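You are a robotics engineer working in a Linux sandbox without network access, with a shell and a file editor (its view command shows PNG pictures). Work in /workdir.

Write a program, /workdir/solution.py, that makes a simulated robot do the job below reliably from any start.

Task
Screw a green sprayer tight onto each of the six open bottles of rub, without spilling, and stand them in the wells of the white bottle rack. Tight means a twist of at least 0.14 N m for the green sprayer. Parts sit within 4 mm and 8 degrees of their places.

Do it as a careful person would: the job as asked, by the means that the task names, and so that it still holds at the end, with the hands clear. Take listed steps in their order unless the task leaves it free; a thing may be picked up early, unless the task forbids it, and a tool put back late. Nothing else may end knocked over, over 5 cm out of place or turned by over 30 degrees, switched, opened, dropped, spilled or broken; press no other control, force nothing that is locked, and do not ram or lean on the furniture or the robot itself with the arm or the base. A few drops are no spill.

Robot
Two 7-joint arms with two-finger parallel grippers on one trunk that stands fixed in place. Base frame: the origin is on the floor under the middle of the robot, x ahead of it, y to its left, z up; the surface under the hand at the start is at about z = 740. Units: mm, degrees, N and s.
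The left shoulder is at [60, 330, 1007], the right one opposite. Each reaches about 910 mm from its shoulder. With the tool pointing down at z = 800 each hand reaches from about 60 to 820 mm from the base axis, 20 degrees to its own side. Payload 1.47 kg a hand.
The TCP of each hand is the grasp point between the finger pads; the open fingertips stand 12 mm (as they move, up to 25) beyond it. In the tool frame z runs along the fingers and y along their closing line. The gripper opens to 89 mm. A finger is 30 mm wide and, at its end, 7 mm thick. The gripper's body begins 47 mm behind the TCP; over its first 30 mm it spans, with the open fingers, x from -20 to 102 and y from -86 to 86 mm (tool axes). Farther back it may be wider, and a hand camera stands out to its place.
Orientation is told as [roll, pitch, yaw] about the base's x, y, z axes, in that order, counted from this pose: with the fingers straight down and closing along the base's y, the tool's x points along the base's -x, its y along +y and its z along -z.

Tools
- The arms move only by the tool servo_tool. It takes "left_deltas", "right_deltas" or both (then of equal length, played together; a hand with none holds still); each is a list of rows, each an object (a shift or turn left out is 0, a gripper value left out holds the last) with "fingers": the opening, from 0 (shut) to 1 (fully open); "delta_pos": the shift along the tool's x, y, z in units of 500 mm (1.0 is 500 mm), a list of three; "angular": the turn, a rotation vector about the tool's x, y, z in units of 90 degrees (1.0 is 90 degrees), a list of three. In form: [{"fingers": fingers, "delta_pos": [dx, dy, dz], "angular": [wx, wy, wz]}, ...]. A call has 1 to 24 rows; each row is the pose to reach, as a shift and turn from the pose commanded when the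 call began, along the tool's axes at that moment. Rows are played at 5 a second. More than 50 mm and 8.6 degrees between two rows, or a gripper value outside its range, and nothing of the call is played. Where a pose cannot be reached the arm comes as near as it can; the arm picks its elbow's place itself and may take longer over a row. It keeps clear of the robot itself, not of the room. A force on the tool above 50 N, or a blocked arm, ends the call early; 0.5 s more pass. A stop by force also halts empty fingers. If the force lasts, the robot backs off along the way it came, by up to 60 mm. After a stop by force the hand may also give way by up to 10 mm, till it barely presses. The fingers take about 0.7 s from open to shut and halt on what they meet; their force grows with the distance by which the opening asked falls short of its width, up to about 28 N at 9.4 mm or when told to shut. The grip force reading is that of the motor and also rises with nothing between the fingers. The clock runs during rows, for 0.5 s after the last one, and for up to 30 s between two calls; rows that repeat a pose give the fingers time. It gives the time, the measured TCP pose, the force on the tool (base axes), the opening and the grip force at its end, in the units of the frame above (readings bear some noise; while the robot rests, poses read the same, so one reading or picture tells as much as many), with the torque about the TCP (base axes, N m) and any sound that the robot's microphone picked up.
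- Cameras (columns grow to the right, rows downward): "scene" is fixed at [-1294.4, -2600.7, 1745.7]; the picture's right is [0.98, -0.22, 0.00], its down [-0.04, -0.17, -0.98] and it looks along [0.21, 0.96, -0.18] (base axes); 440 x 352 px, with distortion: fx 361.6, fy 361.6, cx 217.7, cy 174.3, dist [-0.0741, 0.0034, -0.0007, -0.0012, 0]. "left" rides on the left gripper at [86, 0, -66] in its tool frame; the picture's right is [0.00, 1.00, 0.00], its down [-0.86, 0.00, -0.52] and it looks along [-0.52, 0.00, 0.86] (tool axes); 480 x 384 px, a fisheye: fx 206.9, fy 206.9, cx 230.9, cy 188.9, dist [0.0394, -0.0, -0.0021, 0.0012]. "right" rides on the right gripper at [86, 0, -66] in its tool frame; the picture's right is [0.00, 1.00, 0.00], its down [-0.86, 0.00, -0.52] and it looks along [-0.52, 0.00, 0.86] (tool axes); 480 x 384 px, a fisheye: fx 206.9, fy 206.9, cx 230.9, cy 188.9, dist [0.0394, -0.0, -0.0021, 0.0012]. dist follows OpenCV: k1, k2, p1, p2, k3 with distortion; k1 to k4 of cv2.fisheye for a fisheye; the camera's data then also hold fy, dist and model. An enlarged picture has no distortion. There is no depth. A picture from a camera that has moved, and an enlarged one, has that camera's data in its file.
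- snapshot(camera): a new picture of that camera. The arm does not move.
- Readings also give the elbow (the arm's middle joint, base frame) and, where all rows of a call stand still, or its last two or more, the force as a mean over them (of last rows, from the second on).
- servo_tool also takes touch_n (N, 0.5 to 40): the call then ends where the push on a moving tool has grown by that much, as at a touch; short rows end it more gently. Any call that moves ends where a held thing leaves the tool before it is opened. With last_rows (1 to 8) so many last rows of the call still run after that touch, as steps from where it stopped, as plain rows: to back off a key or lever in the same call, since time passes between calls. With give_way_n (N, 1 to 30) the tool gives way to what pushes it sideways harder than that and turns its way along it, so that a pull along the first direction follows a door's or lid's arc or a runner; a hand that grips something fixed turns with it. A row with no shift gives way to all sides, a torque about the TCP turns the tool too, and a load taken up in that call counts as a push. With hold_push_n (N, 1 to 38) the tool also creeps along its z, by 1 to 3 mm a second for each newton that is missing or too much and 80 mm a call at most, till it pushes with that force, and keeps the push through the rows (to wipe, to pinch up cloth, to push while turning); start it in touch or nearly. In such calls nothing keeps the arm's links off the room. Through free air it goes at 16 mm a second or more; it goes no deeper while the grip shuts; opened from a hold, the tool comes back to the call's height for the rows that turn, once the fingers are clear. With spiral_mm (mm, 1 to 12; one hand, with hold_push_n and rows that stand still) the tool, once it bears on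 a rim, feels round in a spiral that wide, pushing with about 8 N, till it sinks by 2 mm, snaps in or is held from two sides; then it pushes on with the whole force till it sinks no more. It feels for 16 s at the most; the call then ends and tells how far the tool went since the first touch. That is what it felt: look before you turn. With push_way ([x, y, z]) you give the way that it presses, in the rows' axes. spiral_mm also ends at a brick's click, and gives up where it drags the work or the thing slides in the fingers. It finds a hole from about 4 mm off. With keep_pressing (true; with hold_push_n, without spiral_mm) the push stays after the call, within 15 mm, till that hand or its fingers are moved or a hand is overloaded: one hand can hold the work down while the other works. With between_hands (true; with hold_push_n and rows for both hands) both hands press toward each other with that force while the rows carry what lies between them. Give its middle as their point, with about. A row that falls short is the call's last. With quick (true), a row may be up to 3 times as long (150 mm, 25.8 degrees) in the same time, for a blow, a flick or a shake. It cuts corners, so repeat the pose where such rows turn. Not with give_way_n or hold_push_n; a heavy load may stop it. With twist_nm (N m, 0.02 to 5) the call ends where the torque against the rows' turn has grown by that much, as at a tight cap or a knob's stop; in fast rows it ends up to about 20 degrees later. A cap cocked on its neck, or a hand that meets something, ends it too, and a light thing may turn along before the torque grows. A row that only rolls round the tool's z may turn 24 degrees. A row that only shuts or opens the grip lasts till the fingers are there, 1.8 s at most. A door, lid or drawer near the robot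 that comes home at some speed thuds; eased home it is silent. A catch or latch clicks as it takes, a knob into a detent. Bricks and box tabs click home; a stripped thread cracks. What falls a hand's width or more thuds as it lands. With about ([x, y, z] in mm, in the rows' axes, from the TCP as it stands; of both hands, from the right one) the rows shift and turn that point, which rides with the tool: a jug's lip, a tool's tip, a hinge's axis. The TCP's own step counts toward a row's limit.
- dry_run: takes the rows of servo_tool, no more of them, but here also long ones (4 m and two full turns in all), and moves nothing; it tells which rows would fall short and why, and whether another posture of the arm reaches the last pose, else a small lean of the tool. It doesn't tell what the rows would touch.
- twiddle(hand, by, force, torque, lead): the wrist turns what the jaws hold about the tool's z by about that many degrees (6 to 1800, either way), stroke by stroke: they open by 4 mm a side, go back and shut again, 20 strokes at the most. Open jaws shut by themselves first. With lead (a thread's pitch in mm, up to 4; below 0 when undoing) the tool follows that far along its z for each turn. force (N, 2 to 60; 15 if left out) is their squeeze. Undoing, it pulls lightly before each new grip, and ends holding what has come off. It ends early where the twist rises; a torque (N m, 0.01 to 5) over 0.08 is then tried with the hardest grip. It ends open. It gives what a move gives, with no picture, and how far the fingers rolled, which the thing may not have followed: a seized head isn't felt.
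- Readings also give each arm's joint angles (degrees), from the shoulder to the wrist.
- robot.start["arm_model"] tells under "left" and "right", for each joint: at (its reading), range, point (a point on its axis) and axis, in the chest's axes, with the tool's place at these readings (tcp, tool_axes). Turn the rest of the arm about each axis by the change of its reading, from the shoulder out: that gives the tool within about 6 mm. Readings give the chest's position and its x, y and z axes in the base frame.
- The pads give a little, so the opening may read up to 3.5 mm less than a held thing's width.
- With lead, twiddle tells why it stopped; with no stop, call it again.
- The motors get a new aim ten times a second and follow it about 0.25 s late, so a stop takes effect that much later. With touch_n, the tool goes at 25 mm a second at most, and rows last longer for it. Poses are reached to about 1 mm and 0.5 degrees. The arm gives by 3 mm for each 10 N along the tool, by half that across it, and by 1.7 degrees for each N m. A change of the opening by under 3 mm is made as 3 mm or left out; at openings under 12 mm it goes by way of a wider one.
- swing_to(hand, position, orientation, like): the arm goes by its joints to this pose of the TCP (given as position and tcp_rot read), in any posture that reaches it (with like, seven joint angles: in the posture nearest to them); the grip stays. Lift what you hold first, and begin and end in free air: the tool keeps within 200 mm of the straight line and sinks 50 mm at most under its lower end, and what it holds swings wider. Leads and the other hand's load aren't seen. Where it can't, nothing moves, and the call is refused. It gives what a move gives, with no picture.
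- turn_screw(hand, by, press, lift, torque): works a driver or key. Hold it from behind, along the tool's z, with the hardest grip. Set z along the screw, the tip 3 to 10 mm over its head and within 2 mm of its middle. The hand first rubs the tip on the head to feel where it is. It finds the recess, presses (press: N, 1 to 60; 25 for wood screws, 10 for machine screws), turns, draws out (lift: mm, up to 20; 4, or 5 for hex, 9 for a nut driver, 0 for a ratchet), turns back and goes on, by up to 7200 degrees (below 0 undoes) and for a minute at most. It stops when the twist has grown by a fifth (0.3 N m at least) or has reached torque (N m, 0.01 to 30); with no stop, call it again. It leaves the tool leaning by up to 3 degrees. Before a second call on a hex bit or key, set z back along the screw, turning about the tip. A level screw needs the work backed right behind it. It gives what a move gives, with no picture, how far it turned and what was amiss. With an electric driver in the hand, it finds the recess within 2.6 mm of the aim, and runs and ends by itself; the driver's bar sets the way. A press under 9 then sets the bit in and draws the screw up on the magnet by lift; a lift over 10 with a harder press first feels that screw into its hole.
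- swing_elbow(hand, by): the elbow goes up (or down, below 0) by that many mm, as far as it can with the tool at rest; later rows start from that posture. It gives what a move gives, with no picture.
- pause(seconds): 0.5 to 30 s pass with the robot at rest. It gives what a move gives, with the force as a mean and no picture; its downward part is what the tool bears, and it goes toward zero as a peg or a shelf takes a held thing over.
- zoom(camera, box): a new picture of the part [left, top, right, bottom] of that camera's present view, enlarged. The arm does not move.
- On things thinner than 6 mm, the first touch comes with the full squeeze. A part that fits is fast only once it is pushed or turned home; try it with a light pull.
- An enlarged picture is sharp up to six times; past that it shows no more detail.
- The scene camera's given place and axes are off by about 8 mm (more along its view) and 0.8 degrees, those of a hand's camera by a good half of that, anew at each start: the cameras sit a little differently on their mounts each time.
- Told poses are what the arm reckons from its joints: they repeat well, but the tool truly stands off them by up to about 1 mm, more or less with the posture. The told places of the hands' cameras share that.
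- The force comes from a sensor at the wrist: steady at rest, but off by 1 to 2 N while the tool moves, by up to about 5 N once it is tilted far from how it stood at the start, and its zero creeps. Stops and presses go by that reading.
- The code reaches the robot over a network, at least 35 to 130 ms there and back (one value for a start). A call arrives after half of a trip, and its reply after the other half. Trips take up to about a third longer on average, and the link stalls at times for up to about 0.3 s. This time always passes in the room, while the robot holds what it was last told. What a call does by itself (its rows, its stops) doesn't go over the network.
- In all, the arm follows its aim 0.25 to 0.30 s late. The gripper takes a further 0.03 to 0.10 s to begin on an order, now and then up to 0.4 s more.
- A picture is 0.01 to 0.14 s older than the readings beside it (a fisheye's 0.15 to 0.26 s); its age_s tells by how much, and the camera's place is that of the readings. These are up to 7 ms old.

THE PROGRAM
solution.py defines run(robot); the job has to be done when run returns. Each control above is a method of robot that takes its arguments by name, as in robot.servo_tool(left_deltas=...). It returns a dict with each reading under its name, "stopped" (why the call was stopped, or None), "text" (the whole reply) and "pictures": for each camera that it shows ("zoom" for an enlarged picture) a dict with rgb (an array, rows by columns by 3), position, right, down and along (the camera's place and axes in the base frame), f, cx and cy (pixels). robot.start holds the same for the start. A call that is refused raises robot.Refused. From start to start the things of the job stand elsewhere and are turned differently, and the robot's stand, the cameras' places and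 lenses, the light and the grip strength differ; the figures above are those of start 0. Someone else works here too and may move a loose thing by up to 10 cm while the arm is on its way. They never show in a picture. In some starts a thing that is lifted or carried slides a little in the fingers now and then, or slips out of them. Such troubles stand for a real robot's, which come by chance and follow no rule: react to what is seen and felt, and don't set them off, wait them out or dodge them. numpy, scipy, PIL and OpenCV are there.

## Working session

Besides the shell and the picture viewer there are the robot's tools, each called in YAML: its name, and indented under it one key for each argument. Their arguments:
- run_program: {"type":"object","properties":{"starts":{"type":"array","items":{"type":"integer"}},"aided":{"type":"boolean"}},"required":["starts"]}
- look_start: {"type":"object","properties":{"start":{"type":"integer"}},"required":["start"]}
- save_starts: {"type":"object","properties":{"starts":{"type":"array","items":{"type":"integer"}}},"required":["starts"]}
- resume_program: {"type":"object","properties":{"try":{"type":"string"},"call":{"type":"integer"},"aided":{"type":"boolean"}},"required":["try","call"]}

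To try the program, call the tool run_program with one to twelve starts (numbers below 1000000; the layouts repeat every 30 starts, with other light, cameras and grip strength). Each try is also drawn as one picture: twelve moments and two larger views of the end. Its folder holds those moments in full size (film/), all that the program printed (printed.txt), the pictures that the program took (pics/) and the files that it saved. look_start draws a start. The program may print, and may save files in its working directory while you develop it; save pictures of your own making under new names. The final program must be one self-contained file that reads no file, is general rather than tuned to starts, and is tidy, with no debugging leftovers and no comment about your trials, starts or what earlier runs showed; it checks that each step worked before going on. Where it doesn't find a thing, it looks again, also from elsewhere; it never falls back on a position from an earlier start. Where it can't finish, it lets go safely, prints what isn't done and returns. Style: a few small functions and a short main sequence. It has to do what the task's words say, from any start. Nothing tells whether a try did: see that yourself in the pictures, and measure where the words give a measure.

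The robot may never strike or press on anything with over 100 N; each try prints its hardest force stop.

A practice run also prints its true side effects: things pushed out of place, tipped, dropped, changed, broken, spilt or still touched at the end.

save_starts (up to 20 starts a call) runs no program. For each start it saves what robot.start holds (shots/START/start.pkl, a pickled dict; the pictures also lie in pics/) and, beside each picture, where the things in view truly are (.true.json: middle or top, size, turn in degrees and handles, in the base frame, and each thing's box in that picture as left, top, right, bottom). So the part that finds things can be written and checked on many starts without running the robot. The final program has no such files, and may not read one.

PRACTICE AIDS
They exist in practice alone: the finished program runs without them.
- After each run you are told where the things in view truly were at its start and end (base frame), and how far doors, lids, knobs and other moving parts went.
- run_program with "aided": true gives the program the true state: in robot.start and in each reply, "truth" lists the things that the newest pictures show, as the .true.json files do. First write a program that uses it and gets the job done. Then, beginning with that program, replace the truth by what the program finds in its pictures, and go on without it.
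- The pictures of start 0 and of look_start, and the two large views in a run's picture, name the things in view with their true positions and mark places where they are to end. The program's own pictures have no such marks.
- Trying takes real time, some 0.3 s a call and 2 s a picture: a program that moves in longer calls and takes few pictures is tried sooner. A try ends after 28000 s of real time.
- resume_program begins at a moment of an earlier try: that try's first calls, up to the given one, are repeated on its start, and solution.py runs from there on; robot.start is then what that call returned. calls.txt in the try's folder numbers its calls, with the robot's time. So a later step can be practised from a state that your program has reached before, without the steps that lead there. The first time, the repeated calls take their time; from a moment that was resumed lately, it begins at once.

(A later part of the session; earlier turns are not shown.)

```bash
cd /workdir; cat > mont.py <<'E'
import sys,cv2,numpy as np
out=sys.argv[1]; cols=int(sys.argv[2]); sc=float(sys.argv[3]); fs=sys.argv[4:]
ims=[cv2.imread(f) for f in fs]
h=max(i.shape[0] for i in ims); w=max(i.shape[1] for i in ims)
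res=[]
for f,i in zip(fs,ims):
    c=np.zeros((h,w,3),np.uint8); c[:i.shape[0],:i.shape[1]]=i
    c=cv2.resize(c,None,fx=sc,fy=sc,interpolation=cv2.INTER_CUBIC if sc>1 else cv2.INTER_AREA)
    cv2.putText(c,f[-28:],(3,12),0,0.4,(0,255,255),1); res.append(c)
while len(res)%cols: res.append(res[0]*0)
cv2.imwrite(out,np.vstack([np.hstack(res[i:i+cols]) for i in range(0,len(res),cols)]))
E
python3 mont.py pics/m.png 4 1 shots/{1,2,3,4,5,8}/pics/000_{right,left}.png
```

```text
(no output)
```

View /workdir/pics/m.png

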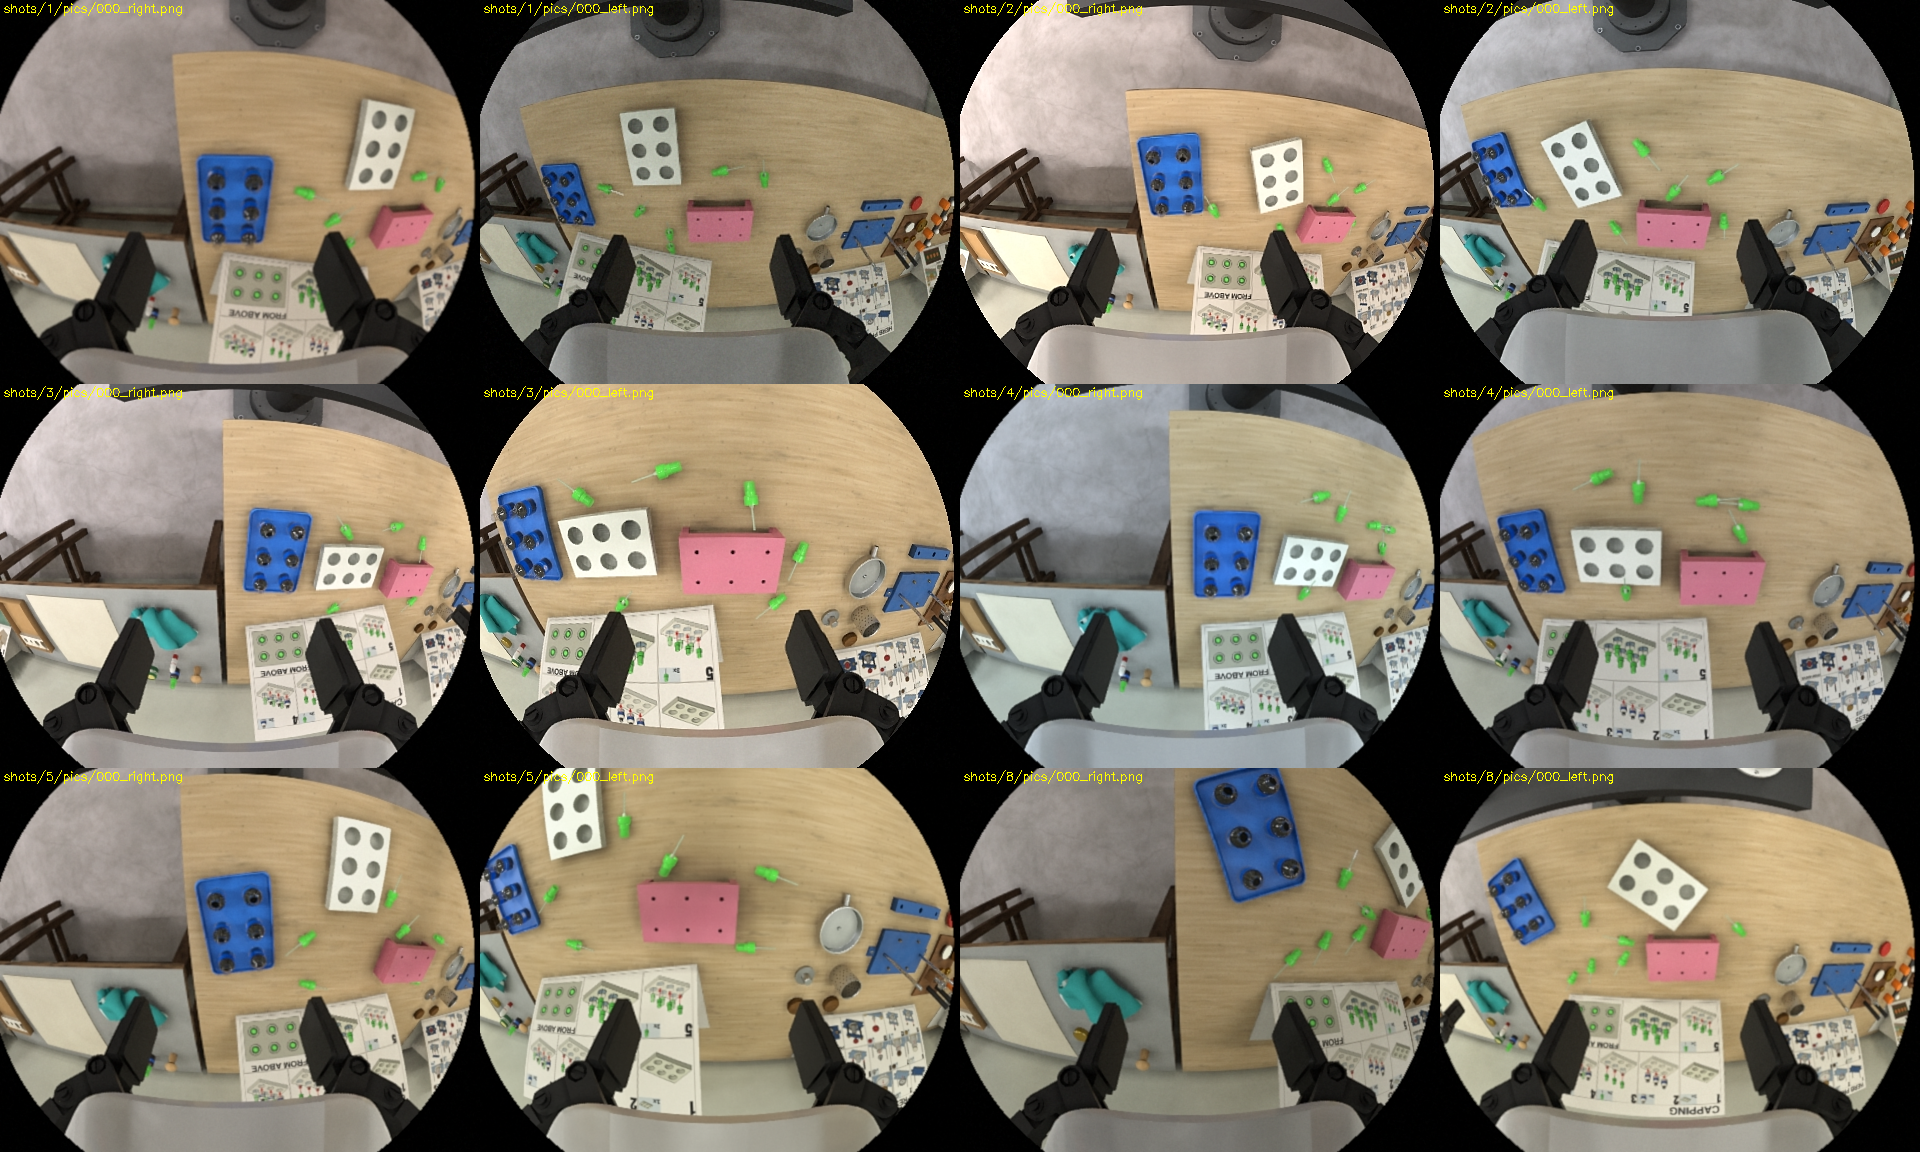

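```bash
cd /workdir; mkdir -p dev; cat > dev/lib.py <<'E'
import numpy as np, cv2, pickle
from scipy.spatial.transform import Rotation as Rot
R0=np.diag([-1.,1,-1])
def rz(a): return Rot.from_euler('z',a,degrees=True).as_matrix()
def ry(a): return Rot.from_euler('y',a,degrees=True).as_matrix()
def rx(a): return Rot.from_euler('x',a,degrees=True).as_matrix()
def rot(rpy): return Rot.from_euler('xyz',rpy,degrees=True).as_matrix()@R0
def rpy(R): return Rot.from_matrix(R@R0).as_euler('xyz',degrees=True)
class Bot:
    def __init__(s,robot):
        s.r=robot; s.last=dict(robot.start); s.n=0
        s.cmd={h:s.pose(h) for h in('left','right')}
    def pose(s,h): return np.array(s.last[h+'_position']),rot(s.last[h+'_tcp_rot'])
    def call(s,name,**k):
        o=getattr(s.r,name)(**k); s.last.update(o); s.last['stopped']=o.get('stopped'); return o
    def move(s,h,p=None,R=None,f=None,step=45,ang=8,hold=0,**k):
        p0,R0_=s.pose(h)
        p=p0 if p is None else np.array(p,float); R=R0_ if R is None else R
        d=R0_.T@(p-p0); w=Rot.from_matrix(R0_.T@R).as_rotvec(degrees=True)
        n=int(max(1,np.ceil(np.linalg.norm(d)/step),np.ceil(np.linalg.norm(w)/ang)))
        if n+hold>24:
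            s.move(h,p0+(p-p0)/2,R0_@Rot.from_rotvec(w/2,degrees=True).as_matrix(),f,step,ang,**k)
            return s.move(h,p,R,f,step,ang,hold,**k)
        rows=[dict(delta_pos=list(d*min(i,n)/n/500),angular=list(w*min(i,n)/n/90)) for i in range(1,n+1+hold)]
        if f is not None:
            for r in rows: r['fingers']=f/89
        o=s.call('servo_tool',**{h+'_deltas':rows},**k)
        s.show(h,o,p); return o
    def show(s,h,o,p=None):
        print('t',o['time'],h,o[h+'_position'],o[h+'_tcp_rot'],'F',o[h+'_ft_force'],'M',o[h+'_moment'],'op',o[h+'_opening'],o[h+'_grip_force'],'J',o[h+'_joint angles'],'stop',o.get('stopped'),'' if p is None else 'err %s'%np.round(np.array(o[h+'_position'])-p,1),list(o.get('pictures',{})))
    def save(s,o,name):
        for c,p in o['pictures'].items():
            cv2.imwrite(f'{name}_{c}.png',p['rgb'][...,::-1])
        pickle.dump(o,open(name+'.pkl','wb'))
    def snap(s,c,name):
        o=s.call('snapshot',camera=c); s.save(o,name); return o
    def zoom(s,c,box,name):
        o=s.call('zoom',camera=c,box=[int(b) for b in box]); s.save(o,name); return o
def project(pic,P):
    d=np.atleast_2d(P)-pic['position']; x=d@pic['right']; y=d@pic['down']; z=d@pic['along']
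    if pic.get('model')=='fisheye':
        r=np.hypot(x,y); t=np.arctan2(r,z); k=pic['dist']
        td=t*(1+k[0]*t**2+k[1]*t**4+k[2]*t**6+k[3]*t**8); sc=td/np.maximum(r,1e-9)
    else: sc=1/z
    return np.stack([pic['cx']+pic['f']*x*sc,pic['cy']+pic.get('fy',pic['f'])*y*sc],-1)
E
cat > dev/e1.py <<'E'
def run(robot):
    b=Bot(robot)
    o=b.move('right',[520,-20,1000],rot([0,-35,0])); print(o['text'])
    b.save(o,'a')
    o=b.snap('right','leaf'); pic=o['pictures']['right']
    print(o['text'])
    u=project(pic,[748,34,873])[0]; print(u)
    o=b.zoom('right',[u[0]-140,u[1]-120,u[0]+140,u[1]+104],'leafz'); print(o['text']); print({k:v for k,v in o['pictures']['zoom'].items() if k!='rgb'},o['pictures']['zoom']['rgb'].shape)
    for i,(dx,dy) in enumerate([(-1,-1),(0,-1),(-1,0),(0,0)]):
        b.zoom('right',[u[0]+dx*130,u[1]+dy*104,u[0]+dx*130+130,u[1]+dy*104+104],'leafz%d'%i)
    b.move('right',[380,-160,900],rot([0,0,0]))
    o=b.snap('right','bot'); pic=o['pictures']['right']
    u=project(pic,[389,-109,771])[0]
    b.zoom('right',[u[0]-50,u[1]-40,u[0]+50,u[1]+40],'botz')
    b.move('right',[380,-260,1000],rot([0,0,0]))
    b.move('left',[440,66,830],rot([0,0,0]))
    o=b.snap('left','spr'); pic=o['pictures']['left']
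    u=project(pic,[415,66,752])[0]
    b.zoom('left',[u[0]-60,u[1]-48,u[0]+60,u[1]+48],'sprz')
    b.move('left',[440,200,860],rot([0,-30,0]))
    o=b.snap('left','hold'); pic=o['pictures']['left']
    b.move('left',[540,30,880],rot([0,0,0]))
    o=b.snap('left','rack'); pic=o['pictures']['left']
E
cat dev/lib.py dev/e1.py > solution.py
```

```text
(no output)
```

run_program:
  starts: [0]
  aided: true

```text
start 0: the program ran to its end; ended at 12 s after 18 calls; force stops 0; side effects: none; picture: runs/003_start0/film.png
truly, at the start (base frame, mm): white bottle rack middle [519.0, 9.0, 750.0], turned 179.0 degrees; open bottle of rub middle [336.0, -173.0, 771.0], turned -36.0 degrees; open bottle of rub middle [396.0, -166.0, 771.0], turned 11.0 degrees; open bottle of rub middle [455.0, -159.0, 771.0], turned 58.0 degrees; open bottle of rub middle [329.0, -116.0, 771.0], turned 105.0 degrees; open bottle of rub middle [389.0, -109.0, 771.0], turned 152.0 degrees; open bottle of rub middle [448.0, -102.0, 771.0], turned -161.0 degrees; green sprayer middle [361.0, 208.0, 752.0], turned -143.0 degrees; green sprayer middle [415.0, 66.0, 752.0], turned 146.0 degrees; green sprayer middle [366.0, 241.0, 752.0], turned -146.0 degrees; green sprayer middle [574.0, 218.0, 752.0], turned 92.0 degrees; green sprayer middle [332.0, 156.0, 752.0], turned -133.0 degrees; green sprayer middle [437.0, 168.0, 752.0], turned -62.0 degrees; pink sprayer holder middle [490.0, 255.0, 764.0], turned -99.0 degrees; small blue tray middle [392.0, -138.0, 747.0], turned -83.0 degrees; capping leaflet middle [748.0, 34.0, 873.0], turned -100.0 degrees
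truly, at the end (base frame, mm): white bottle rack middle [519.0, 9.0, 750.0], turned 179.0 degrees; open bottle of rub middle [336.0, -173.0, 771.0], turned -36.0 degrees; open bottle of rub middle [396.0, -166.0, 771.0], turned 11.0 degrees; open bottle of rub middle [455.0, -159.0, 771.0], turned 58.0 degrees; open bottle of rub middle [329.0, -116.0, 771.0], turned 105.0 degrees; open bottle of rub middle [389.0, -109.0, 771.0], turned 152.0 degrees; open bottle of rub middle [448.0, -102.0, 771.0], turned -161.0 degrees; green sprayer middle [361.0, 208.0, 752.0], turned -143.0 degrees; green sprayer middle [415.0, 66.0, 752.0], turned 146.0 degrees; green sprayer middle [366.0, 241.0, 752.0], turned -146.0 degrees; green sprayer middle [574.0, 218.0, 752.0], turned 92.0 degrees; green sprayer middle [332.0, 156.0, 752.0], turned -133.0 degrees; green sprayer middle [437.0, 168.0, 752.0], turned -62.0 degrees; capping leaflet middle [748.0, 34.0, 873.0], turned -100.0 degrees; pink sprayer holder middle [490.0, 255.0, 764.0], turned -99.0 degrees; small blue tray middle [392.0, -138.0, 747.0], turned -83.0 degrees
t 1.7 right [519.3, -19.5, 999.5] [0.1, -34.8, -0.1] F [-1.4, 1.2, -0.3] M [-0.15, -0.19, -0.11] op 88.9 0.0 J [41.4, -0.9, -2.1, 122.9, -38.1, 35.9, -113.5] stop None err [-0.7  0.5 -0.5] []
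time: 1.7
left_position: [422.5, 188.9, 1077.4]
left_tcp_rot: [0.0, 0.0, 0.0]
left_ft_force: [0.1, 0.1, -0.2]
left_moment: [-0.02, 0.02, 0.0]
left_opening: 88.9
left_grip_force: 0.1
left_joint angles: [58.0, -20.7, -30.2, 116.3, -10.3, 81.9, -149.1]
left_elbow: [50.0, 396.1, 1296.9]
right_position: [519.3, -19.5, 999.5]
right_tcp_rot: [0.1, -34.8, -0.1]
right_ft_force: [-1.4, 1.2, -0.3]
right_moment: [-0.15, -0.19, -0.11]
right_opening: 88.9
right_grip_force: 0.0
right_joint angles: [41.4, -0.9, -2.1, 122.9, -38.1, 35.9, -113.5]
right_elbow: [97.0, -300.2, 1301.1]
right joints allow a turn about the tool's z of: [280.0, -60.0]
chest position: [-0.0, -0.1, 1007.0]
chest axes: [[1.0, 0.0001, 0.0001], [-0.0001, 1.0, 0.0], [-0.0001, 0.0, 1.0]]
taken
[261.1212063  199.05181553]
1.27 times; it has an f, cx and cy of its own
{'position': array([ 410. ,  -19.4, 1003.8]), 'right': array([5.0e-04, 1.0e+00, 1.5e-03]), 'down': array([ 0.4066, -0.0015,  0.9136]), 'along': array([ 9.136e-01,  2.000e-04, -4.066e-01]), 'f': 263.5, 'cx': 169.9, 'cy': 235.0, 'age_s': 0.208} (480, 480, 3)
t 4.0 right [380.0, -160.0, 900.4] [0.0, -0.3, 0.1] F [0.1, 0.1, 0.0] M [-0.02, 0.01, -0.02] op 88.9 0.1 J [40.8, -16.1, -12.5, 144.9, -4.6, 50.7, -148.4] stop None err [0.  0.  0.4] []
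t 5.6 right [380.3, -260.6, 999.9] [-0.1, 0.0, 0.0] F [0.1, 0.4, -0.1] M [-0.05, 0.02, -0.01] op 88.9 0.1 J [36.0, -31.2, -19.7, 138.5, -10.7, 71.5, -157.6] stop None err [ 0.3 -0.6 -0.1] []
t 7.6 left [440.6, 66.5, 830.9] [0.1, 0.1, 0.1] F [-0.1, -0.2, 0.6] M [0.01, -0.03, 0.0] op 88.9 0.0 J [60.5, 11.6, -26.1, 128.6, 7.6, 41.3, -150.8] stop None err [0.6 0.5 0.9] []
t 9.2 left [438.9, 199.4, 859.1] [-0.2, -30.4, -0.2] F [-0.6, 0.1, -0.2] M [-0.01, -0.08, -0.01] op 88.9 0.1 J [45.1, -13.6, -31.6, 157.2, -72.6, 13.6, -99.3] stop None err [-1.1 -0.6 -0.9] []
t 11.8 left [541.4, 31.1, 879.3] [0.0, 0.2, 0.1] F [-0.3, 0.2, -0.2] M [-0.03, -0.04, 0.0] op 88.9 0.2 J [54.3, 25.7, -26.1, 100.6, 13.3, 57.0, -156.8] stop None err [ 1.4  1.1 -0.7] []
```

```bash
cd /workdir; ls runs/003_start0 runs/003_start0/*/; cat runs/003_start0/calls.txt; cd runs/003_start0; python3 ../../mont.py ../../pics/m.png 3 1.3 leaf_right.png leafz_zoom.png bot_right.png botz_zoom.png spr_left.png sprz_zoom.png hold_left.png rack_left.png;  python3 ../../mont.py ../../pics/m2.png 2 1.3 leafz{0,1,2,3}_zoom.png
```

```text
runs/003_start0:
a.pkl
bot.pkl
bot_right.png
botz.pkl
botz_zoom.png
calls.txt
film
film.png
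hold.pkl
hold_left.png
leaf.pkl
leaf_right.png
leafz.pkl
leafz0.pkl
leafz0_zoom.png
leafz1.pkl
leafz1_zoom.png
leafz2.pkl
leafz2_zoom.png
leafz3.pkl
leafz3_zoom.png
leafz_zoom.png
pics
printed.txt
rack.pkl
rack_left.png
solution.py
spr.pkl
spr_left.png
sprz.pkl
sprz_zoom.png

runs/003_start0/film/:
00_0s.png
01_0s.png
02_6s.png
03_6s.png
04_6s.png
05_6s.png
06_12s.png
07_12s.png
08_12s.png
09_12s.png
10_12s.png
11_12s.png

runs/003_start0/pics/:
000_left.json
000_left.png
000_right.json
000_right.png
000_scene.json
000_scene.png
002_right.json
002_right.png
003_zoom.json
003_zoom.png
004_zoom.json
004_zoom.png
005_zoom.json
005_zoom.png
006_zoom.json
006_zoom.png
007_zoom.json
007_zoom.png
009_right.json
009_right.png
010_zoom.json
010_zoom.png
014_left.json
014_left.png
015_zoom.json
015_zoom.png
017_left.json
017_left.png
020_left.json
020_left.png
1 1.7 s servo_tool
2 1.8 s snapshot
3 1.9 s zoom
4 2.0 s zoom
5 2.1 s zoom
6 2.2 s zoom
7 2.3 s zoom
8 4.0 s servo_tool
9 4.0 s snapshot
10 4.2 s zoom
11 5.6 s servo_tool
12 7.6 s servo_tool
13 7.7 s snapshot
14 7.8 s zoom
15 9.2 s servo_tool
16 9.3 s snapshot
17 11.8 s servo_tool
18 11.9 s snapshot
```

View /workdir/pics/m.png

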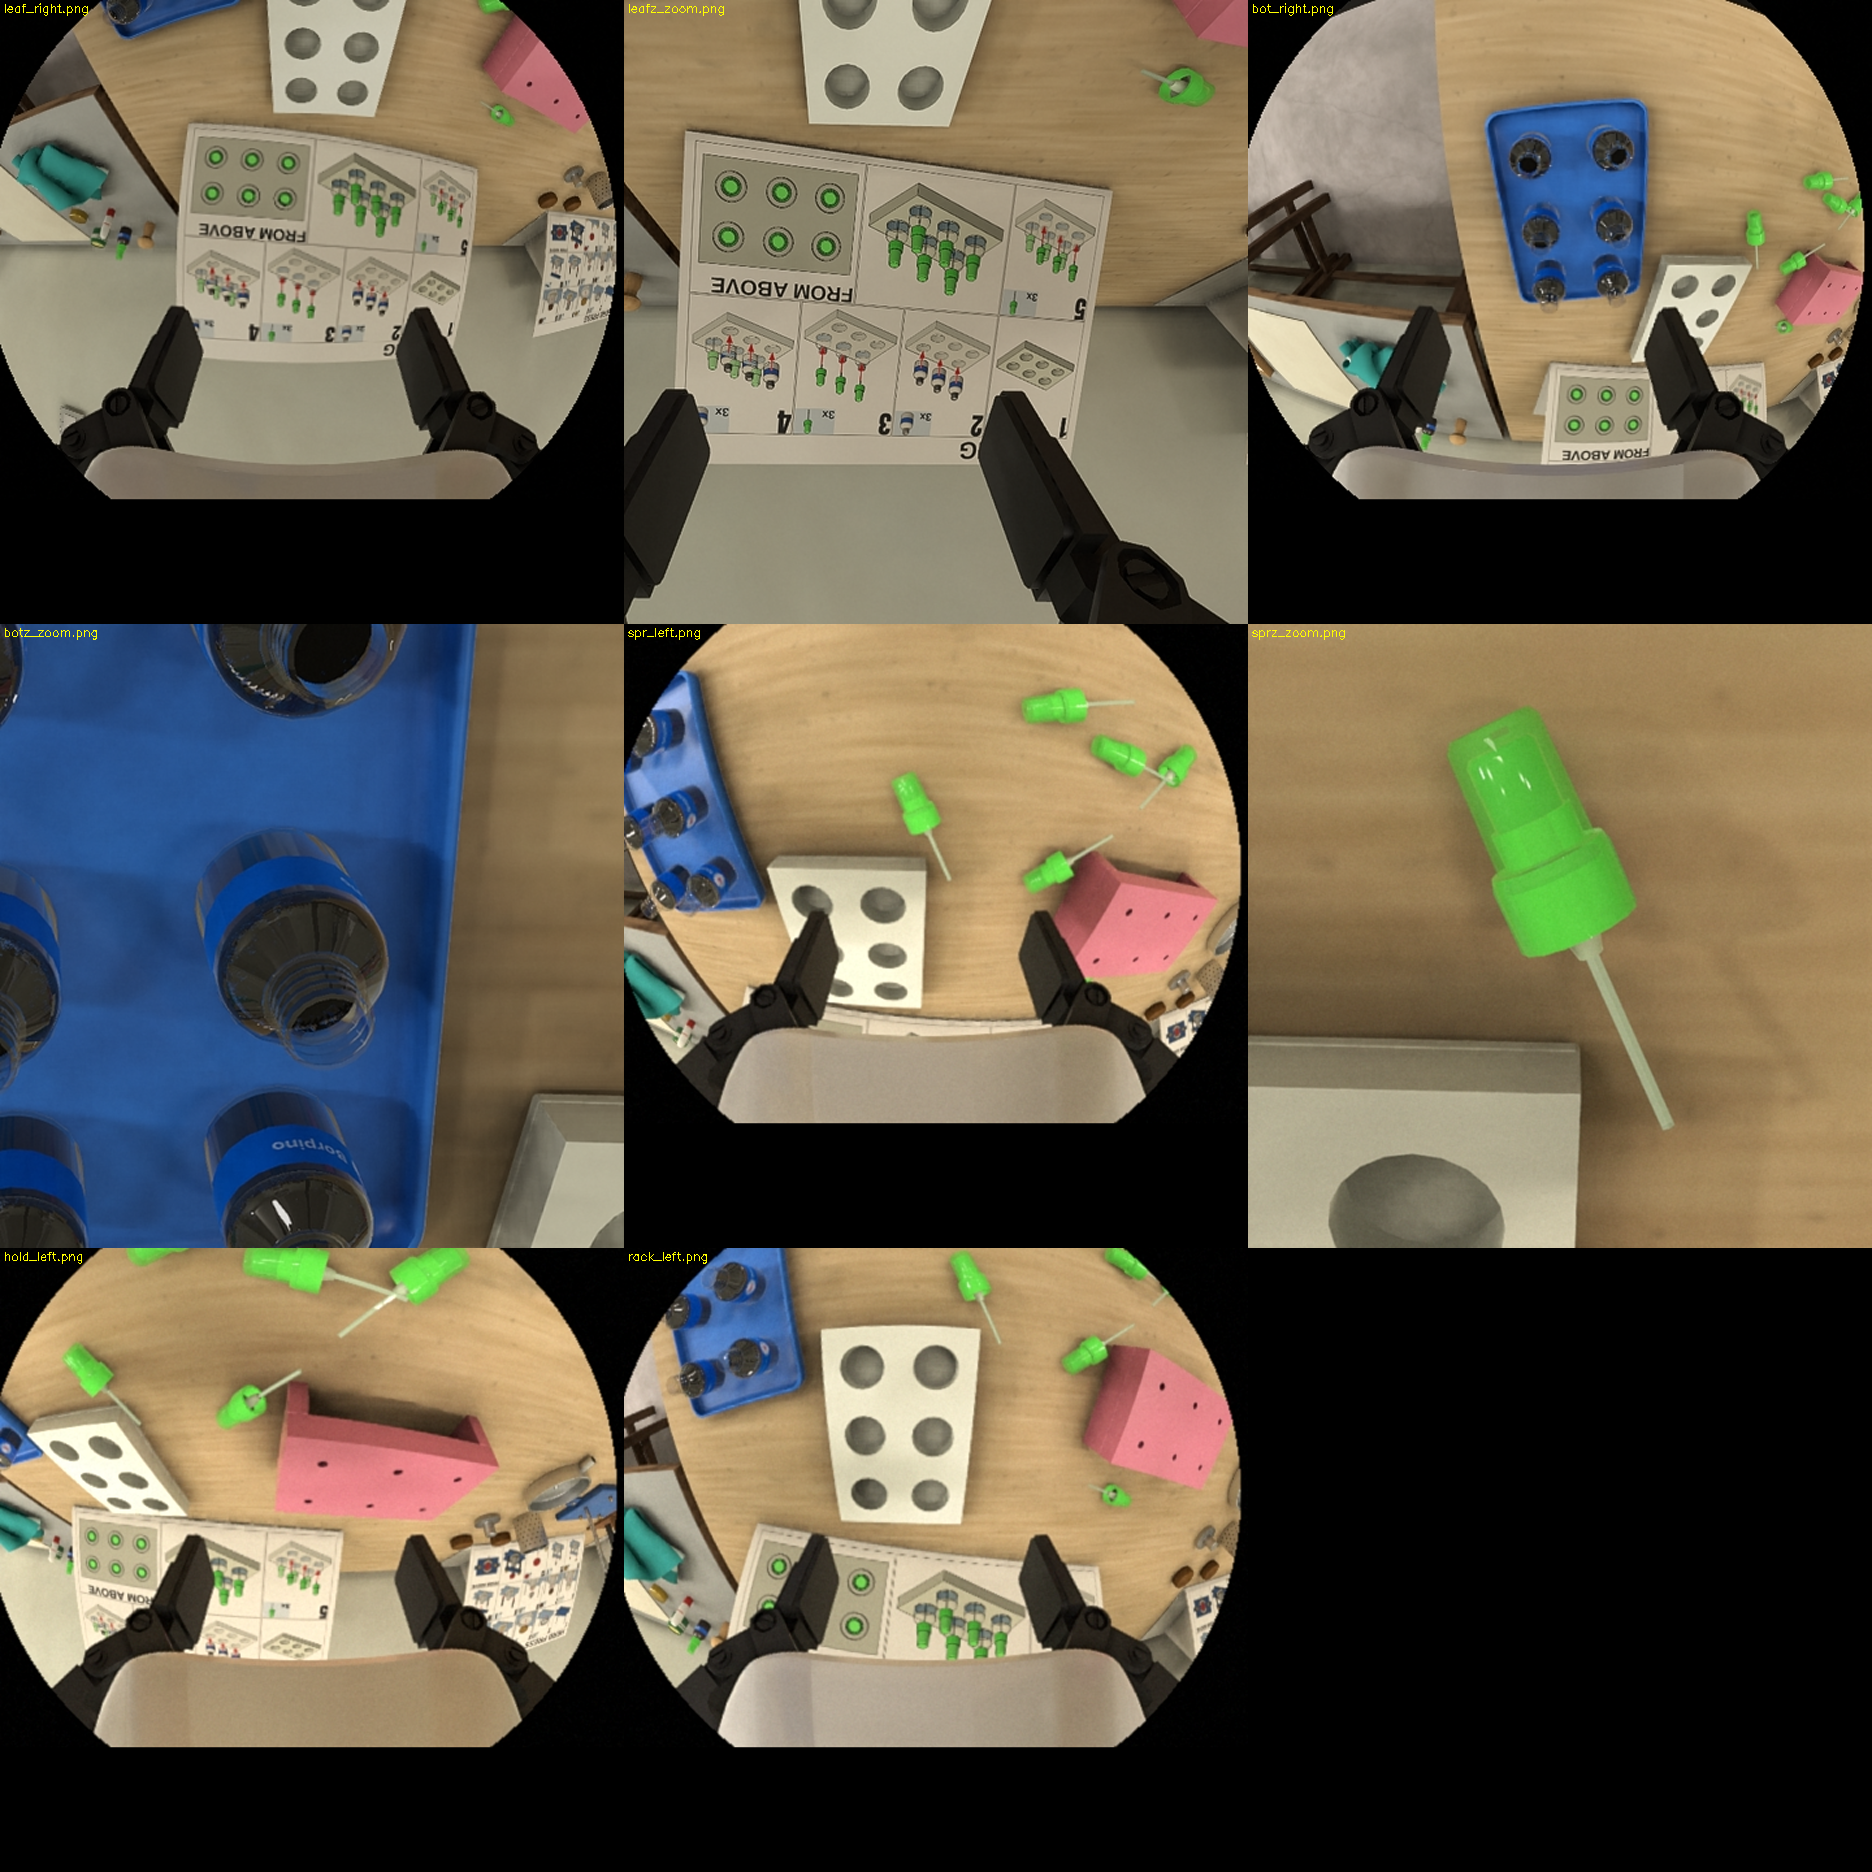

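View /workdir/pics/m2.png

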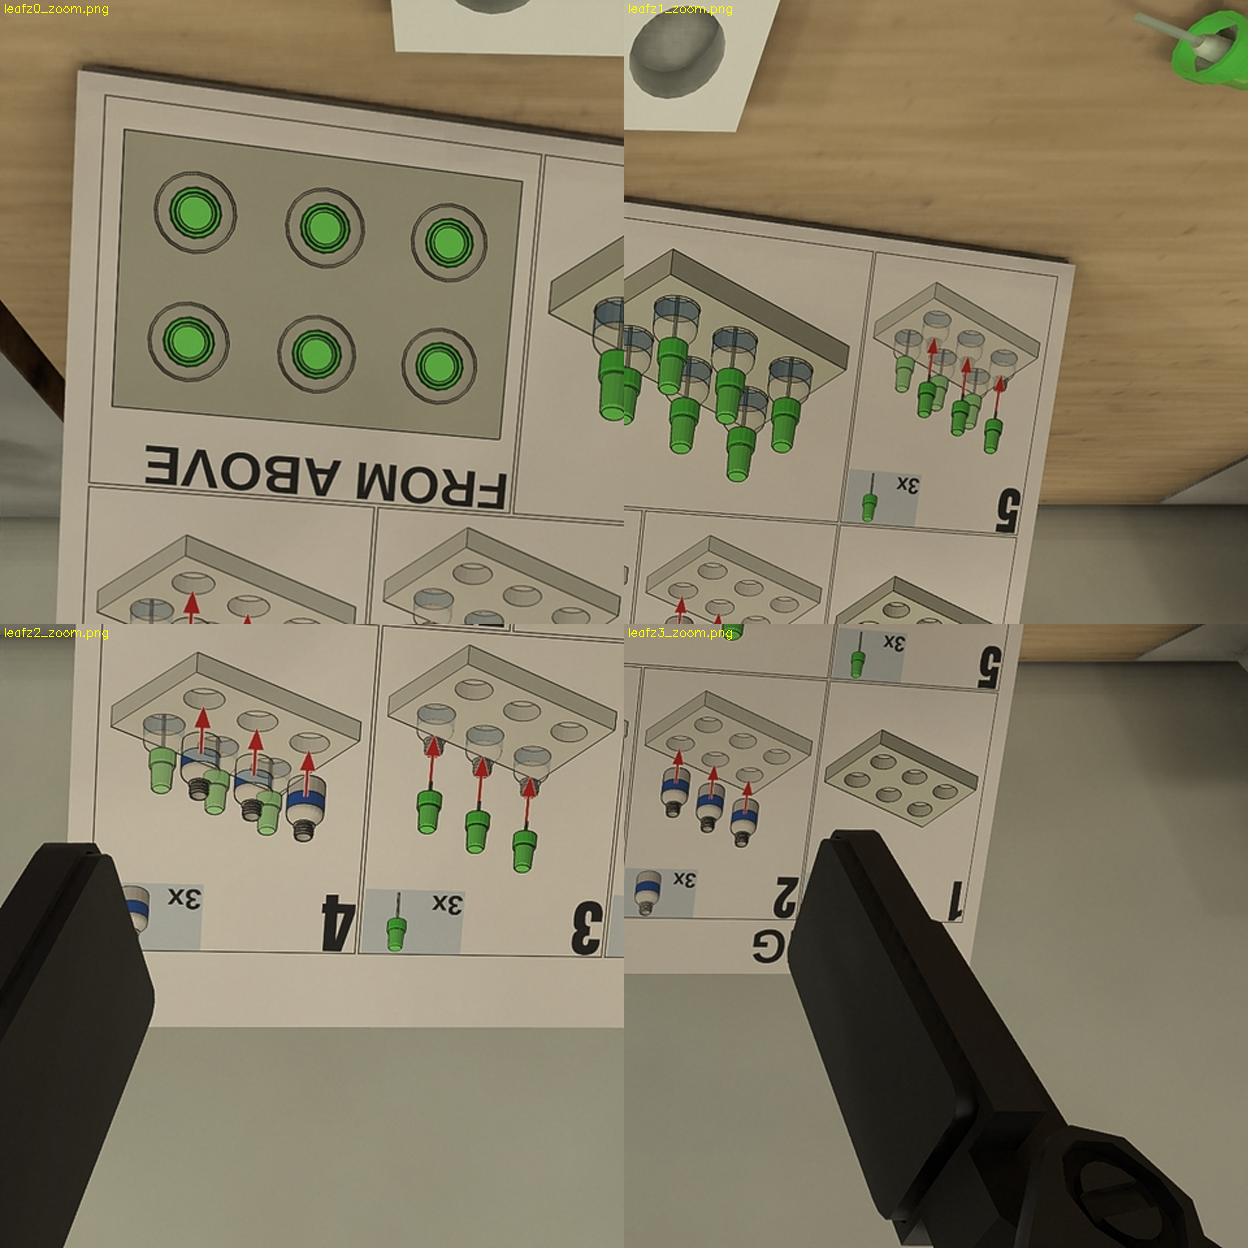

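```bash
cd /workdir; cat >> dev/lib.py <<'E'
def swing(b,h,p,R,like=None):
    k={} if like is None else dict(like=[float(x) for x in like])
    o=b.call('swing_to',hand=h,position=[float(x) for x in p],orientation=[float(x) for x in rpy(R)],**k); b.show(h,o,np.array(p)); return o
def grip(b,h,mm):
    o=b.call('servo_tool',**{h+'_deltas':[dict(fingers=mm/89)]}); b.show(h,o); return o
def frame(z,x):
    z=np.array(z,float); z/=np.linalg.norm(z); x=np.array(x,float); x=x-z*(x@z); x/=np.linalg.norm(x)
    return np.stack([x,np.cross(z,x),z],1)
def zoomat(b,h,P,rad,name):
    p,R=b.pose(h)
    pic=dict(b.r.start['pictures'][h]); 
    p0=np.array(b.r.start[h+'_position']); R0_=rot(b.r.start[h+'_tcp_rot'])
    pic['position']=p+R@R0_.T@(pic['position']-p0)
    for k in('right','down','along'): pic[k]=R@R0_.T@pic[k]
    u=project(pic,P)[0]; r=max(20,rad/np.linalg.norm(np.array(P)-pic['position'])*pic['f'])
    return b.zoom(h,[u[0]-r,u[1]-r,u[0]+r,u[1]+r],name)
def scene(b,P,rad,name):
    pic=b.r.start['pictures']['scene']; u=project(pic,P)[0]; 
    d=(u-[pic['cx'],pic['cy']])/pic['f']; u=np.array([pic['cx'],pic['cy']])+d*(1-0.0741*d@d)*pic['f']
    r=rad/3400*pic['f']
    return b.zoom('scene',[u[0]-r,u[1]-r,u[0]+r,u[1]+r],name)
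def truth(b,o,names=('green','open')):
    for t in o.get('truth',[]) if isinstance(o.get('truth'),list) else []:
        if t['name'].startswith(names): print('   ',t['name'],t['centre'],t.get('yaw'),t.get('tilt'),{k:v for k,v in t.items() if k not in('name','centre','yaw','tilt','box','size')})
E
cat > dev/e2.py <<'E'
def run(robot):
    b=Bot(robot)
    print(robot.start['truth'] if 'truth' in robot.start else robot.start.keys())
    b.move('left',[450,150,1100],rot([0,0,0]))
    # right camera looks along +y horizontally
    Rr=frame([0,0.86,0.52],[0,0.52,-0.86])
    swing(b,'right',[450,-130,1200],Rr)
    b.snap('right','g0')
    scene(b,[300,0,1100],500,'s0')
    zoomat(b,'right',[450,150,1200],200,'g1')
    b.move('left',None,rot([0,0,-90]))
    zoomat(b,'right',[450,150,1200],200,'g2')
    for mm in (89,45,30,20,0):
        grip(b,'left',mm)
        zoomat(b,'right',[450,150,1130],90,'g3_%d'%mm)
    grip(b,'left',20)
    b.move('left',None,rot([0,0,0]))
    zoomat(b,'right',[450,150,1150],110,'g4')
E
cat dev/lib.py dev/e2.py > solution.py
```

```text
(no output)
```

run_program:
  starts: [0]
  aided: true

```text
start 0: the program crashed; ended at 1 s after 2 calls; force stops 0; side effects: none; picture: runs/004_start0/film.png
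truly, at the start (base frame, mm): white bottle rack middle [519.0, 9.0, 750.0], turned 179.0 degrees; open bottle of rub middle [336.0, -173.0, 771.0], turned -36.0 degrees; open bottle of rub middle [396.0, -166.0, 771.0], turned 11.0 degrees; open bottle of rub middle [455.0, -159.0, 771.0], turned 58.0 degrees; open bottle of rub middle [329.0, -116.0, 771.0], turned 105.0 degrees; open bottle of rub middle [389.0, -109.0, 771.0], turned 152.0 degrees; open bottle of rub middle [448.0, -102.0, 771.0], turned -161.0 degrees; green sprayer middle [361.0, 208.0, 752.0], turned -143.0 degrees; green sprayer middle [415.0, 66.0, 752.0], turned 146.0 degrees; green sprayer middle [366.0, 241.0, 752.0], turned -146.0 degrees; green sprayer middle [574.0, 218.0, 752.0], turned 92.0 degrees; green sprayer middle [332.0, 156.0, 752.0], turned -133.0 degrees; green sprayer middle [437.0, 168.0, 752.0], turned -62.0 degrees; pink sprayer holder middle [490.0, 255.0, 764.0], turned -99.0 degrees; small blue tray middle [392.0, -138.0, 747.0], turned -83.0 degrees; capping leaflet middle [748.0, 34.0, 873.0], turned -100.0 degrees
truly, at the end (base frame, mm): white bottle rack middle [519.0, 9.0, 750.0], turned 179.0 degrees; open bottle of rub middle [336.0, -173.0, 771.0], turned -36.0 degrees; open bottle of rub middle [396.0, -166.0, 771.0], turned 11.0 degrees; open bottle of rub middle [455.0, -159.0, 771.0], turned 58.0 degrees; open bottle of rub middle [329.0, -116.0, 771.0], turned 105.0 degrees; open bottle of rub middle [389.0, -109.0, 771.0], turned 152.0 degrees; open bottle of rub middle [448.0, -102.0, 771.0], turned -161.0 degrees; green sprayer middle [361.0, 208.0, 752.0], turned -143.0 degrees; green sprayer middle [415.0, 66.0, 752.0], turned 146.0 degrees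; green sprayer middle [366.0, 241.0, 752.0], turned -146.0 degrees; green sprayer middle [574.0, 218.0, 752.0], turned 92.0 degrees; green sprayer middle [332.0, 156.0, 752.0], turned -133.0 degrees; green sprayer middle [437.0, 168.0, 752.0], turned -62.0 degrees; small blue tray middle [392.0, -138.0, 747.0], turned -83.0 degrees; pink sprayer holder middle [490.0, 255.0, 764.0], turned -99.0 degrees; capping leaflet middle [748.0, 34.0, 873.0], turned -100.0 degrees
': [30.0, 30.0, 54.0], 'yaw': -161.0, 'tilt': 0, 'foot_top_z': [744.0, 798.0]}, {'name': 'green sprayer', 'centre': [361.0, 208.0, 752.0], 'size': [20.0, 20.0, 72.0], 'yaw': -143.0, 'tilt': 97, 'foot_top_z': [736.0, 768.0]}, {'name': 'green sprayer', 'centre': [415.0, 66.0, 752.0], 'size': [20.0, 20.0, 72.0], 'yaw': 146.0, 'tilt': 97, 'foot_top_z': [735.0, 768.0]}, {'name': 'green sprayer', 'centre': [366.0, 241.0, 752.0], 'size': [20.0, 20.0, 72.0], 'yaw': -146.0, 'tilt': 97, 'foot_top_z': [733.0, 771.0]}, {'name': 'green sprayer', 'centre': [574.0, 218.0, 752.0], 'size': [20.0, 20.0, 72.0], 'yaw': 92.0, 'tilt': 97, 'foot_top_z': [737.0, 767.0]}, {'name': 'green sprayer', 'centre': [332.0, 156.0, 752.0], 'size': [20.0, 20.0, 72.0], 'yaw': -133.0, 'tilt': 97, 'foot_top_z': [735.0, 768.0]}, {'name': 'green sprayer', 'centre': [437.0, 168.0, 752.0], 'size': [20.0, 20.0, 72.0], 'yaw': -62.0, 'tilt': 97, 'foot_top_z': [737.0, 767.0]}, {'name': 'pink sprayer holder', 'centre': [490.0, 255.0, 764.0], 'size': [148.0, 94.0, 48.0], 'yaw': -99.0, 'tilt': 0, 'foot_top_z': [740.0, 788.0]}, {'name': 'small blue tray', 'centre': [392.0, -138.0, 747.0], 'size': [125.0, 190.0, 14.0], 'yaw': -83.0, 'tilt': 0, 'foot_top_z': [740.0, 754.0]}, {'name': 'capping leaflet', 'centre': [748.0, 34.0, 873.0], 'size': [420.0, 193.0,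 265.0], 'yaw': -100.0, 'tilt': 0, 'foot_top_z': [740.0, 1005.0]}]
t 1.0 left [450.6, 149.6, 1100.5] [0.0, 0.0, 0.0] F [0.0, 0.2, 0.2] M [-0.04, -0.01, 0.0] op 88.9 0.0 J [59.8, -10.8, -31.1, 104.8, -5.6, 84.6, -150.3] stop None err [ 0.6 -0.4  0.5] []
Traceback (most recent call last):
  File "solution.py", line 76, in run
    swing(b,'right',[450,-130,1200],Rr)
    ~~~~~^^^^^^^^^^^^^^^^^^^^^^^^^^^^^^
  File "solution.py", line 48, in swing
    o=b.call('swing_to',hand=h,position=[float(x) for x in p],orientation=[float(x) for x in rpy(R)],**k); b.show(h,o,np.array(p)); return o
  File "solution.py", line 15, in call
    o=getattr(s.r,name)(**k); s.last.update(o); s.last['stopped']=o.get('stopped'); return o
Refused: it found no way there; nothing moved
```

```bash
cd /workdir; cat > dev/kin.py <<'E'
class Arm:
    def __init__(s,start,h):
        m=start['arm_model'][h]; c=np.array(start['chest position'])
        s.q0=np.array(m['at']); s.lim=np.array(m['range']); s.pt=np.array(m['point'])+c
        s.ax=np.array(m['axis']); s.ax/=np.linalg.norm(s.ax,axis=1)[:,None]
        s.tcp=np.array(m['tcp'])+c; s.R=np.array(m['tool_axes']).T
    def fk(s,q):
        Rs=Rot.from_rotvec(s.ax*np.radians(q-s.q0)[:,None]).as_matrix()
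        R=np.eye(3); t=np.zeros(3); P=[];A=[]
        for i in range(7):
            P.append(R@s.pt[i]+t); A.append(R@s.ax[i])
            t=t+R@(s.pt[i]-Rs[i]@s.pt[i]); R=R@Rs[i]
        return R@s.tcp+t,R@s.R,np.array(P),np.array(A)
    def ik(s,p,R,q,it=60):
        q=np.array(q,float)
        for _ in range(it):
            pp,RR,P,A=s.fk(q)
            e=np.r_[p-pp,200*Rot.from_matrix(R@RR.T).as_rotvec()]
            if np.linalg.norm(e)<.3: break
            J=np.vstack([np.cross(A,pp-P).T,200*A.T])
            dq=np.degrees(J.T@np.linalg.solve(J@J.T+100*np.eye(6),e))
            dq*=min(1,25/np.abs(dq).max())
            q=np.clip(q+dq,s.lim[:,0]+3,s.lim[:,1]-3)
        return q,np.linalg.norm(e)
E
cat > t1.py <<'E'
exec(open('dev/lib.py').read()); exec(open('dev/kin.py').read())
np.set_printoptions(precision=1,suppress=True,linewidth=160)
st=pickle.load(open('shots/0/start.pkl','rb'))
for h in ('left','right'):
    a=Arm(st,h); p,R,P,A=a.fk(np.zeros(7)); print(h,p,R,P,A,sep='\n')
a=Arm(st,'right'); print(a.fk(np.array([41.4, -0.9, -2.1, 122.9, -38.1, 35.9, -113.5]))[0])
rng=np.random.default_rng(0)
for Rr in (frame([0,0.86,0.52],[0,0.52,-0.86]),frame([0,0.86,-0.52],[0,-0.52,-0.86]),frame([0,0.86,0.52],[0,-0.52,0.86])):
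  print()
  for i in range(8):
    q,e=a.ik([450,-130,1100],Rr,a.q0+rng.normal(size=7)*[20,20,20,20,60,40,100]); print(q,round(e,1),a.fk(q)[2][3])
E
python3 t1.py
```

```text
left
[ -41.2  330.  1889.3]
[[-1. -0. -0.]
 [ 0. -1. -0.]
 [-0. -0.  1.]]
[[  60.   329.9 1007. ]
 [  60.   329.9 1007. ]
 [  60.   329.9 1300. ]
 [ 112.5  329.9 1300. ]
 [  35.   329.9 1642.6]
 [  35.   329.9 1642.6]
 [ -41.1  330.  1739.5]]
[[ 0.  0. -1.]
 [-0.  1.  0.]
 [ 0. -0. -1.]
 [-0.  1.  0.]
 [ 0. -0. -1.]
 [-0.  1. -0.]
 [ 0.  0. -1.]]
right
[ -40.9 -330.1 1889.4]
[[-1. -0.  0.]
 [ 0. -1. -0.]
 [ 0. -0.  1.]]
[[  60.  -330.1 1007. ]
 [  60.  -330.1 1007. ]
 [  60.  -330.1 1300. ]
 [ 112.5 -330.1 1300.1]
 [  35.1 -330.1 1642.5]
 [  35.1 -330.1 1642.5]
 [ -40.9 -330.1 1739.6]]
[[ 0.  0.  1.]
 [ 0.  1.  0.]
 [-0. -0.  1.]
 [ 0.  1.  0.]
 [ 0. -0.  1.]
 [ 0.  1.  0.]
 [ 0. -0.  1.]]
[519.7 -20.2 999.9]

[  73.4   63.9  -77.2  145.2 -172.   160.2   92.3] 0.3 [ 185.7  -87.7 1125.6]
[ 122.1  -86.4 -104.6  116.5 -126.4  -54.9 -141.9] 0.1 [ 258.7 -551.8 1012. ]
[ -13.4 -113.  -172.   162.7  -68.8   60.7 -172. ] 424.1 [-184.3 -279.4  844.6]
[ -13.4 -113.  -172.   162.7  -68.8   60.7 -172. ] 424.1 [-184.3 -279.4  844.6]
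[ 46.2  19.6 -55.5 139.3 111.  133.9  39. ] 0.0 [ 178.5 -269.1 1273.2]
[ 52.1  22.9 -61.8 139.6 114.1 137.3  40.6] 0.0 [ 180.5 -250.8 1267.4]
[ 40.7  17.4 -49.6 139.  109.  131.5  38.1] 0.0 [ 177.  -282.3 1276.5]
[ 123.3  -81.6 -107.8  117.4 -121.1  -58.6 -145.9] 0.0 [ 262.2 -547.  1034.1]

[ 47.6 -22.  -39.8 129.   49.2  66.5  78.7] 0.1 [  36.  -406.2 1293.8]
[ 129.1 -113.   -42.7  128.2  -70.2   88.6 -172. ] 74.9 [ 267.2 -528.8  928. ]
[ 129.1 -113.   -42.7  128.2  -70.2   88.6 -172. ] 74.9 [ 267.2 -528.8  928. ]
[ 129.1 -113.   -42.7  128.2  -70.2   88.6 -172. ] 74.9 [ 267.2 -528.8  928. ]
[  27.8  115.  -143.8  126.6 -104.5  147.6 -172. ] 103.1 [ 325.2 -225.1  921.5]
[ 129.1 -113.   -42.7  128.2  -70.2   88.6 -172. ] 74.9 [ 267.2 -528.8  928. ]
[ 129.1 -113.   -42.7  128.2  -70.2   88.6 -172. ] 74.9 [ 267.2 -528.8  928. ]
[ 129.1 -113.   -42.7  128.2  -70.2   88.6 -172. ] 74.9 [ 267.2 -528.8  928. ]

[  26.3   13.9  -34.5  138.7  105.6  126.9 -143.4] 0.1 [ 174.1 -307.  1281. ]
[  73.4   63.9  -77.2  145.2 -172.   160.2  -87.7] 0.2 [ 185.7  -87.7 1125.6]
[  73.4   63.9  -77.2  145.2 -172.   160.2  -87.7] 0.2 [ 185.7  -87.7 1125.6]
[ 124.1  -78.7 -109.6  117.9 -118.3  -61.    32.1] 0.0 [ 264.1 -543.1 1046.9]
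[  51.2   22.2  -60.9  139.6  113.5  136.7 -139.7] 0.0 [ 180.1 -254.  1268.6]
[-137.9 -113.    61.8  116.5   94.6  -92.  -172. ] 211.9 [ 298.4 -177.1  915.4]
[-137.9 -113.    61.8  116.5   94.6  -92.  -172. ] 211.9 [ 298.4 -177.1  915.4]
[  21.    13.2  -29.   138.6  104.7  125.6 -143.8] 0.0 [ 173.2 -314.  1281.9]
```

```bash
cd /workdir; cat dev/kin.py >> dev/lib.py; cat >> dev/lib.py <<'E'
def solve(b,h,p,R,seed=None):
    a=Arm(b.r.start,h); sg=1
    best=None
    for j5 in (0,-70,70):
        for j7 in (-120,0,120):
            q,e=a.ik(np.array(p,float),R,np.array([45,0,-20,120,j5,50,j7]) if seed is None else seed)
            c=e*100+abs(q[4])*.3+abs(q[2])*.5+abs(q[6])*.1-a.fk(q)[2][3][2]*.5
            if best is None or c<best[0]: best=(c,q,e)
    print('ik',h,np.round(best[1]),round(best[2],1))
    return best[1]
def go(b,h,p,R): return swing(b,h,p,R,solve(b,h,p,R))
E
cat > dev/e2.py <<'E'
def run(robot):
    b=Bot(robot)
    b.move('left',[480,120,1000],rot([0,0,0]))
    Rr=frame([0,1,0],[0,0,1])
    go(b,'right',[480,-100,950],Rr)
    b.snap('right','g0')
    scene(b,[300,0,1100],500,'s0')
    zoomat(b,'right',[480,120,1080],150,'g1')
    grip(b,'left',20)
    zoomat(b,'right',[480,120,1030],80,'g4')
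    b.move('left',None,rot([0,0,-45]))
    go(b,'left',[480,120,1000],rot([0,0,90]))
    zoomat(b,'right',[480,120,1080],150,'g2')
    for mm in (89,45,30,20,0):
        grip(b,'left',mm)
        zoomat(b,'right',[480,120,1030],90,'g3_%d'%mm)
E
cat dev/lib.py dev/e2.py > solution.py
```

```text
(no output)
```

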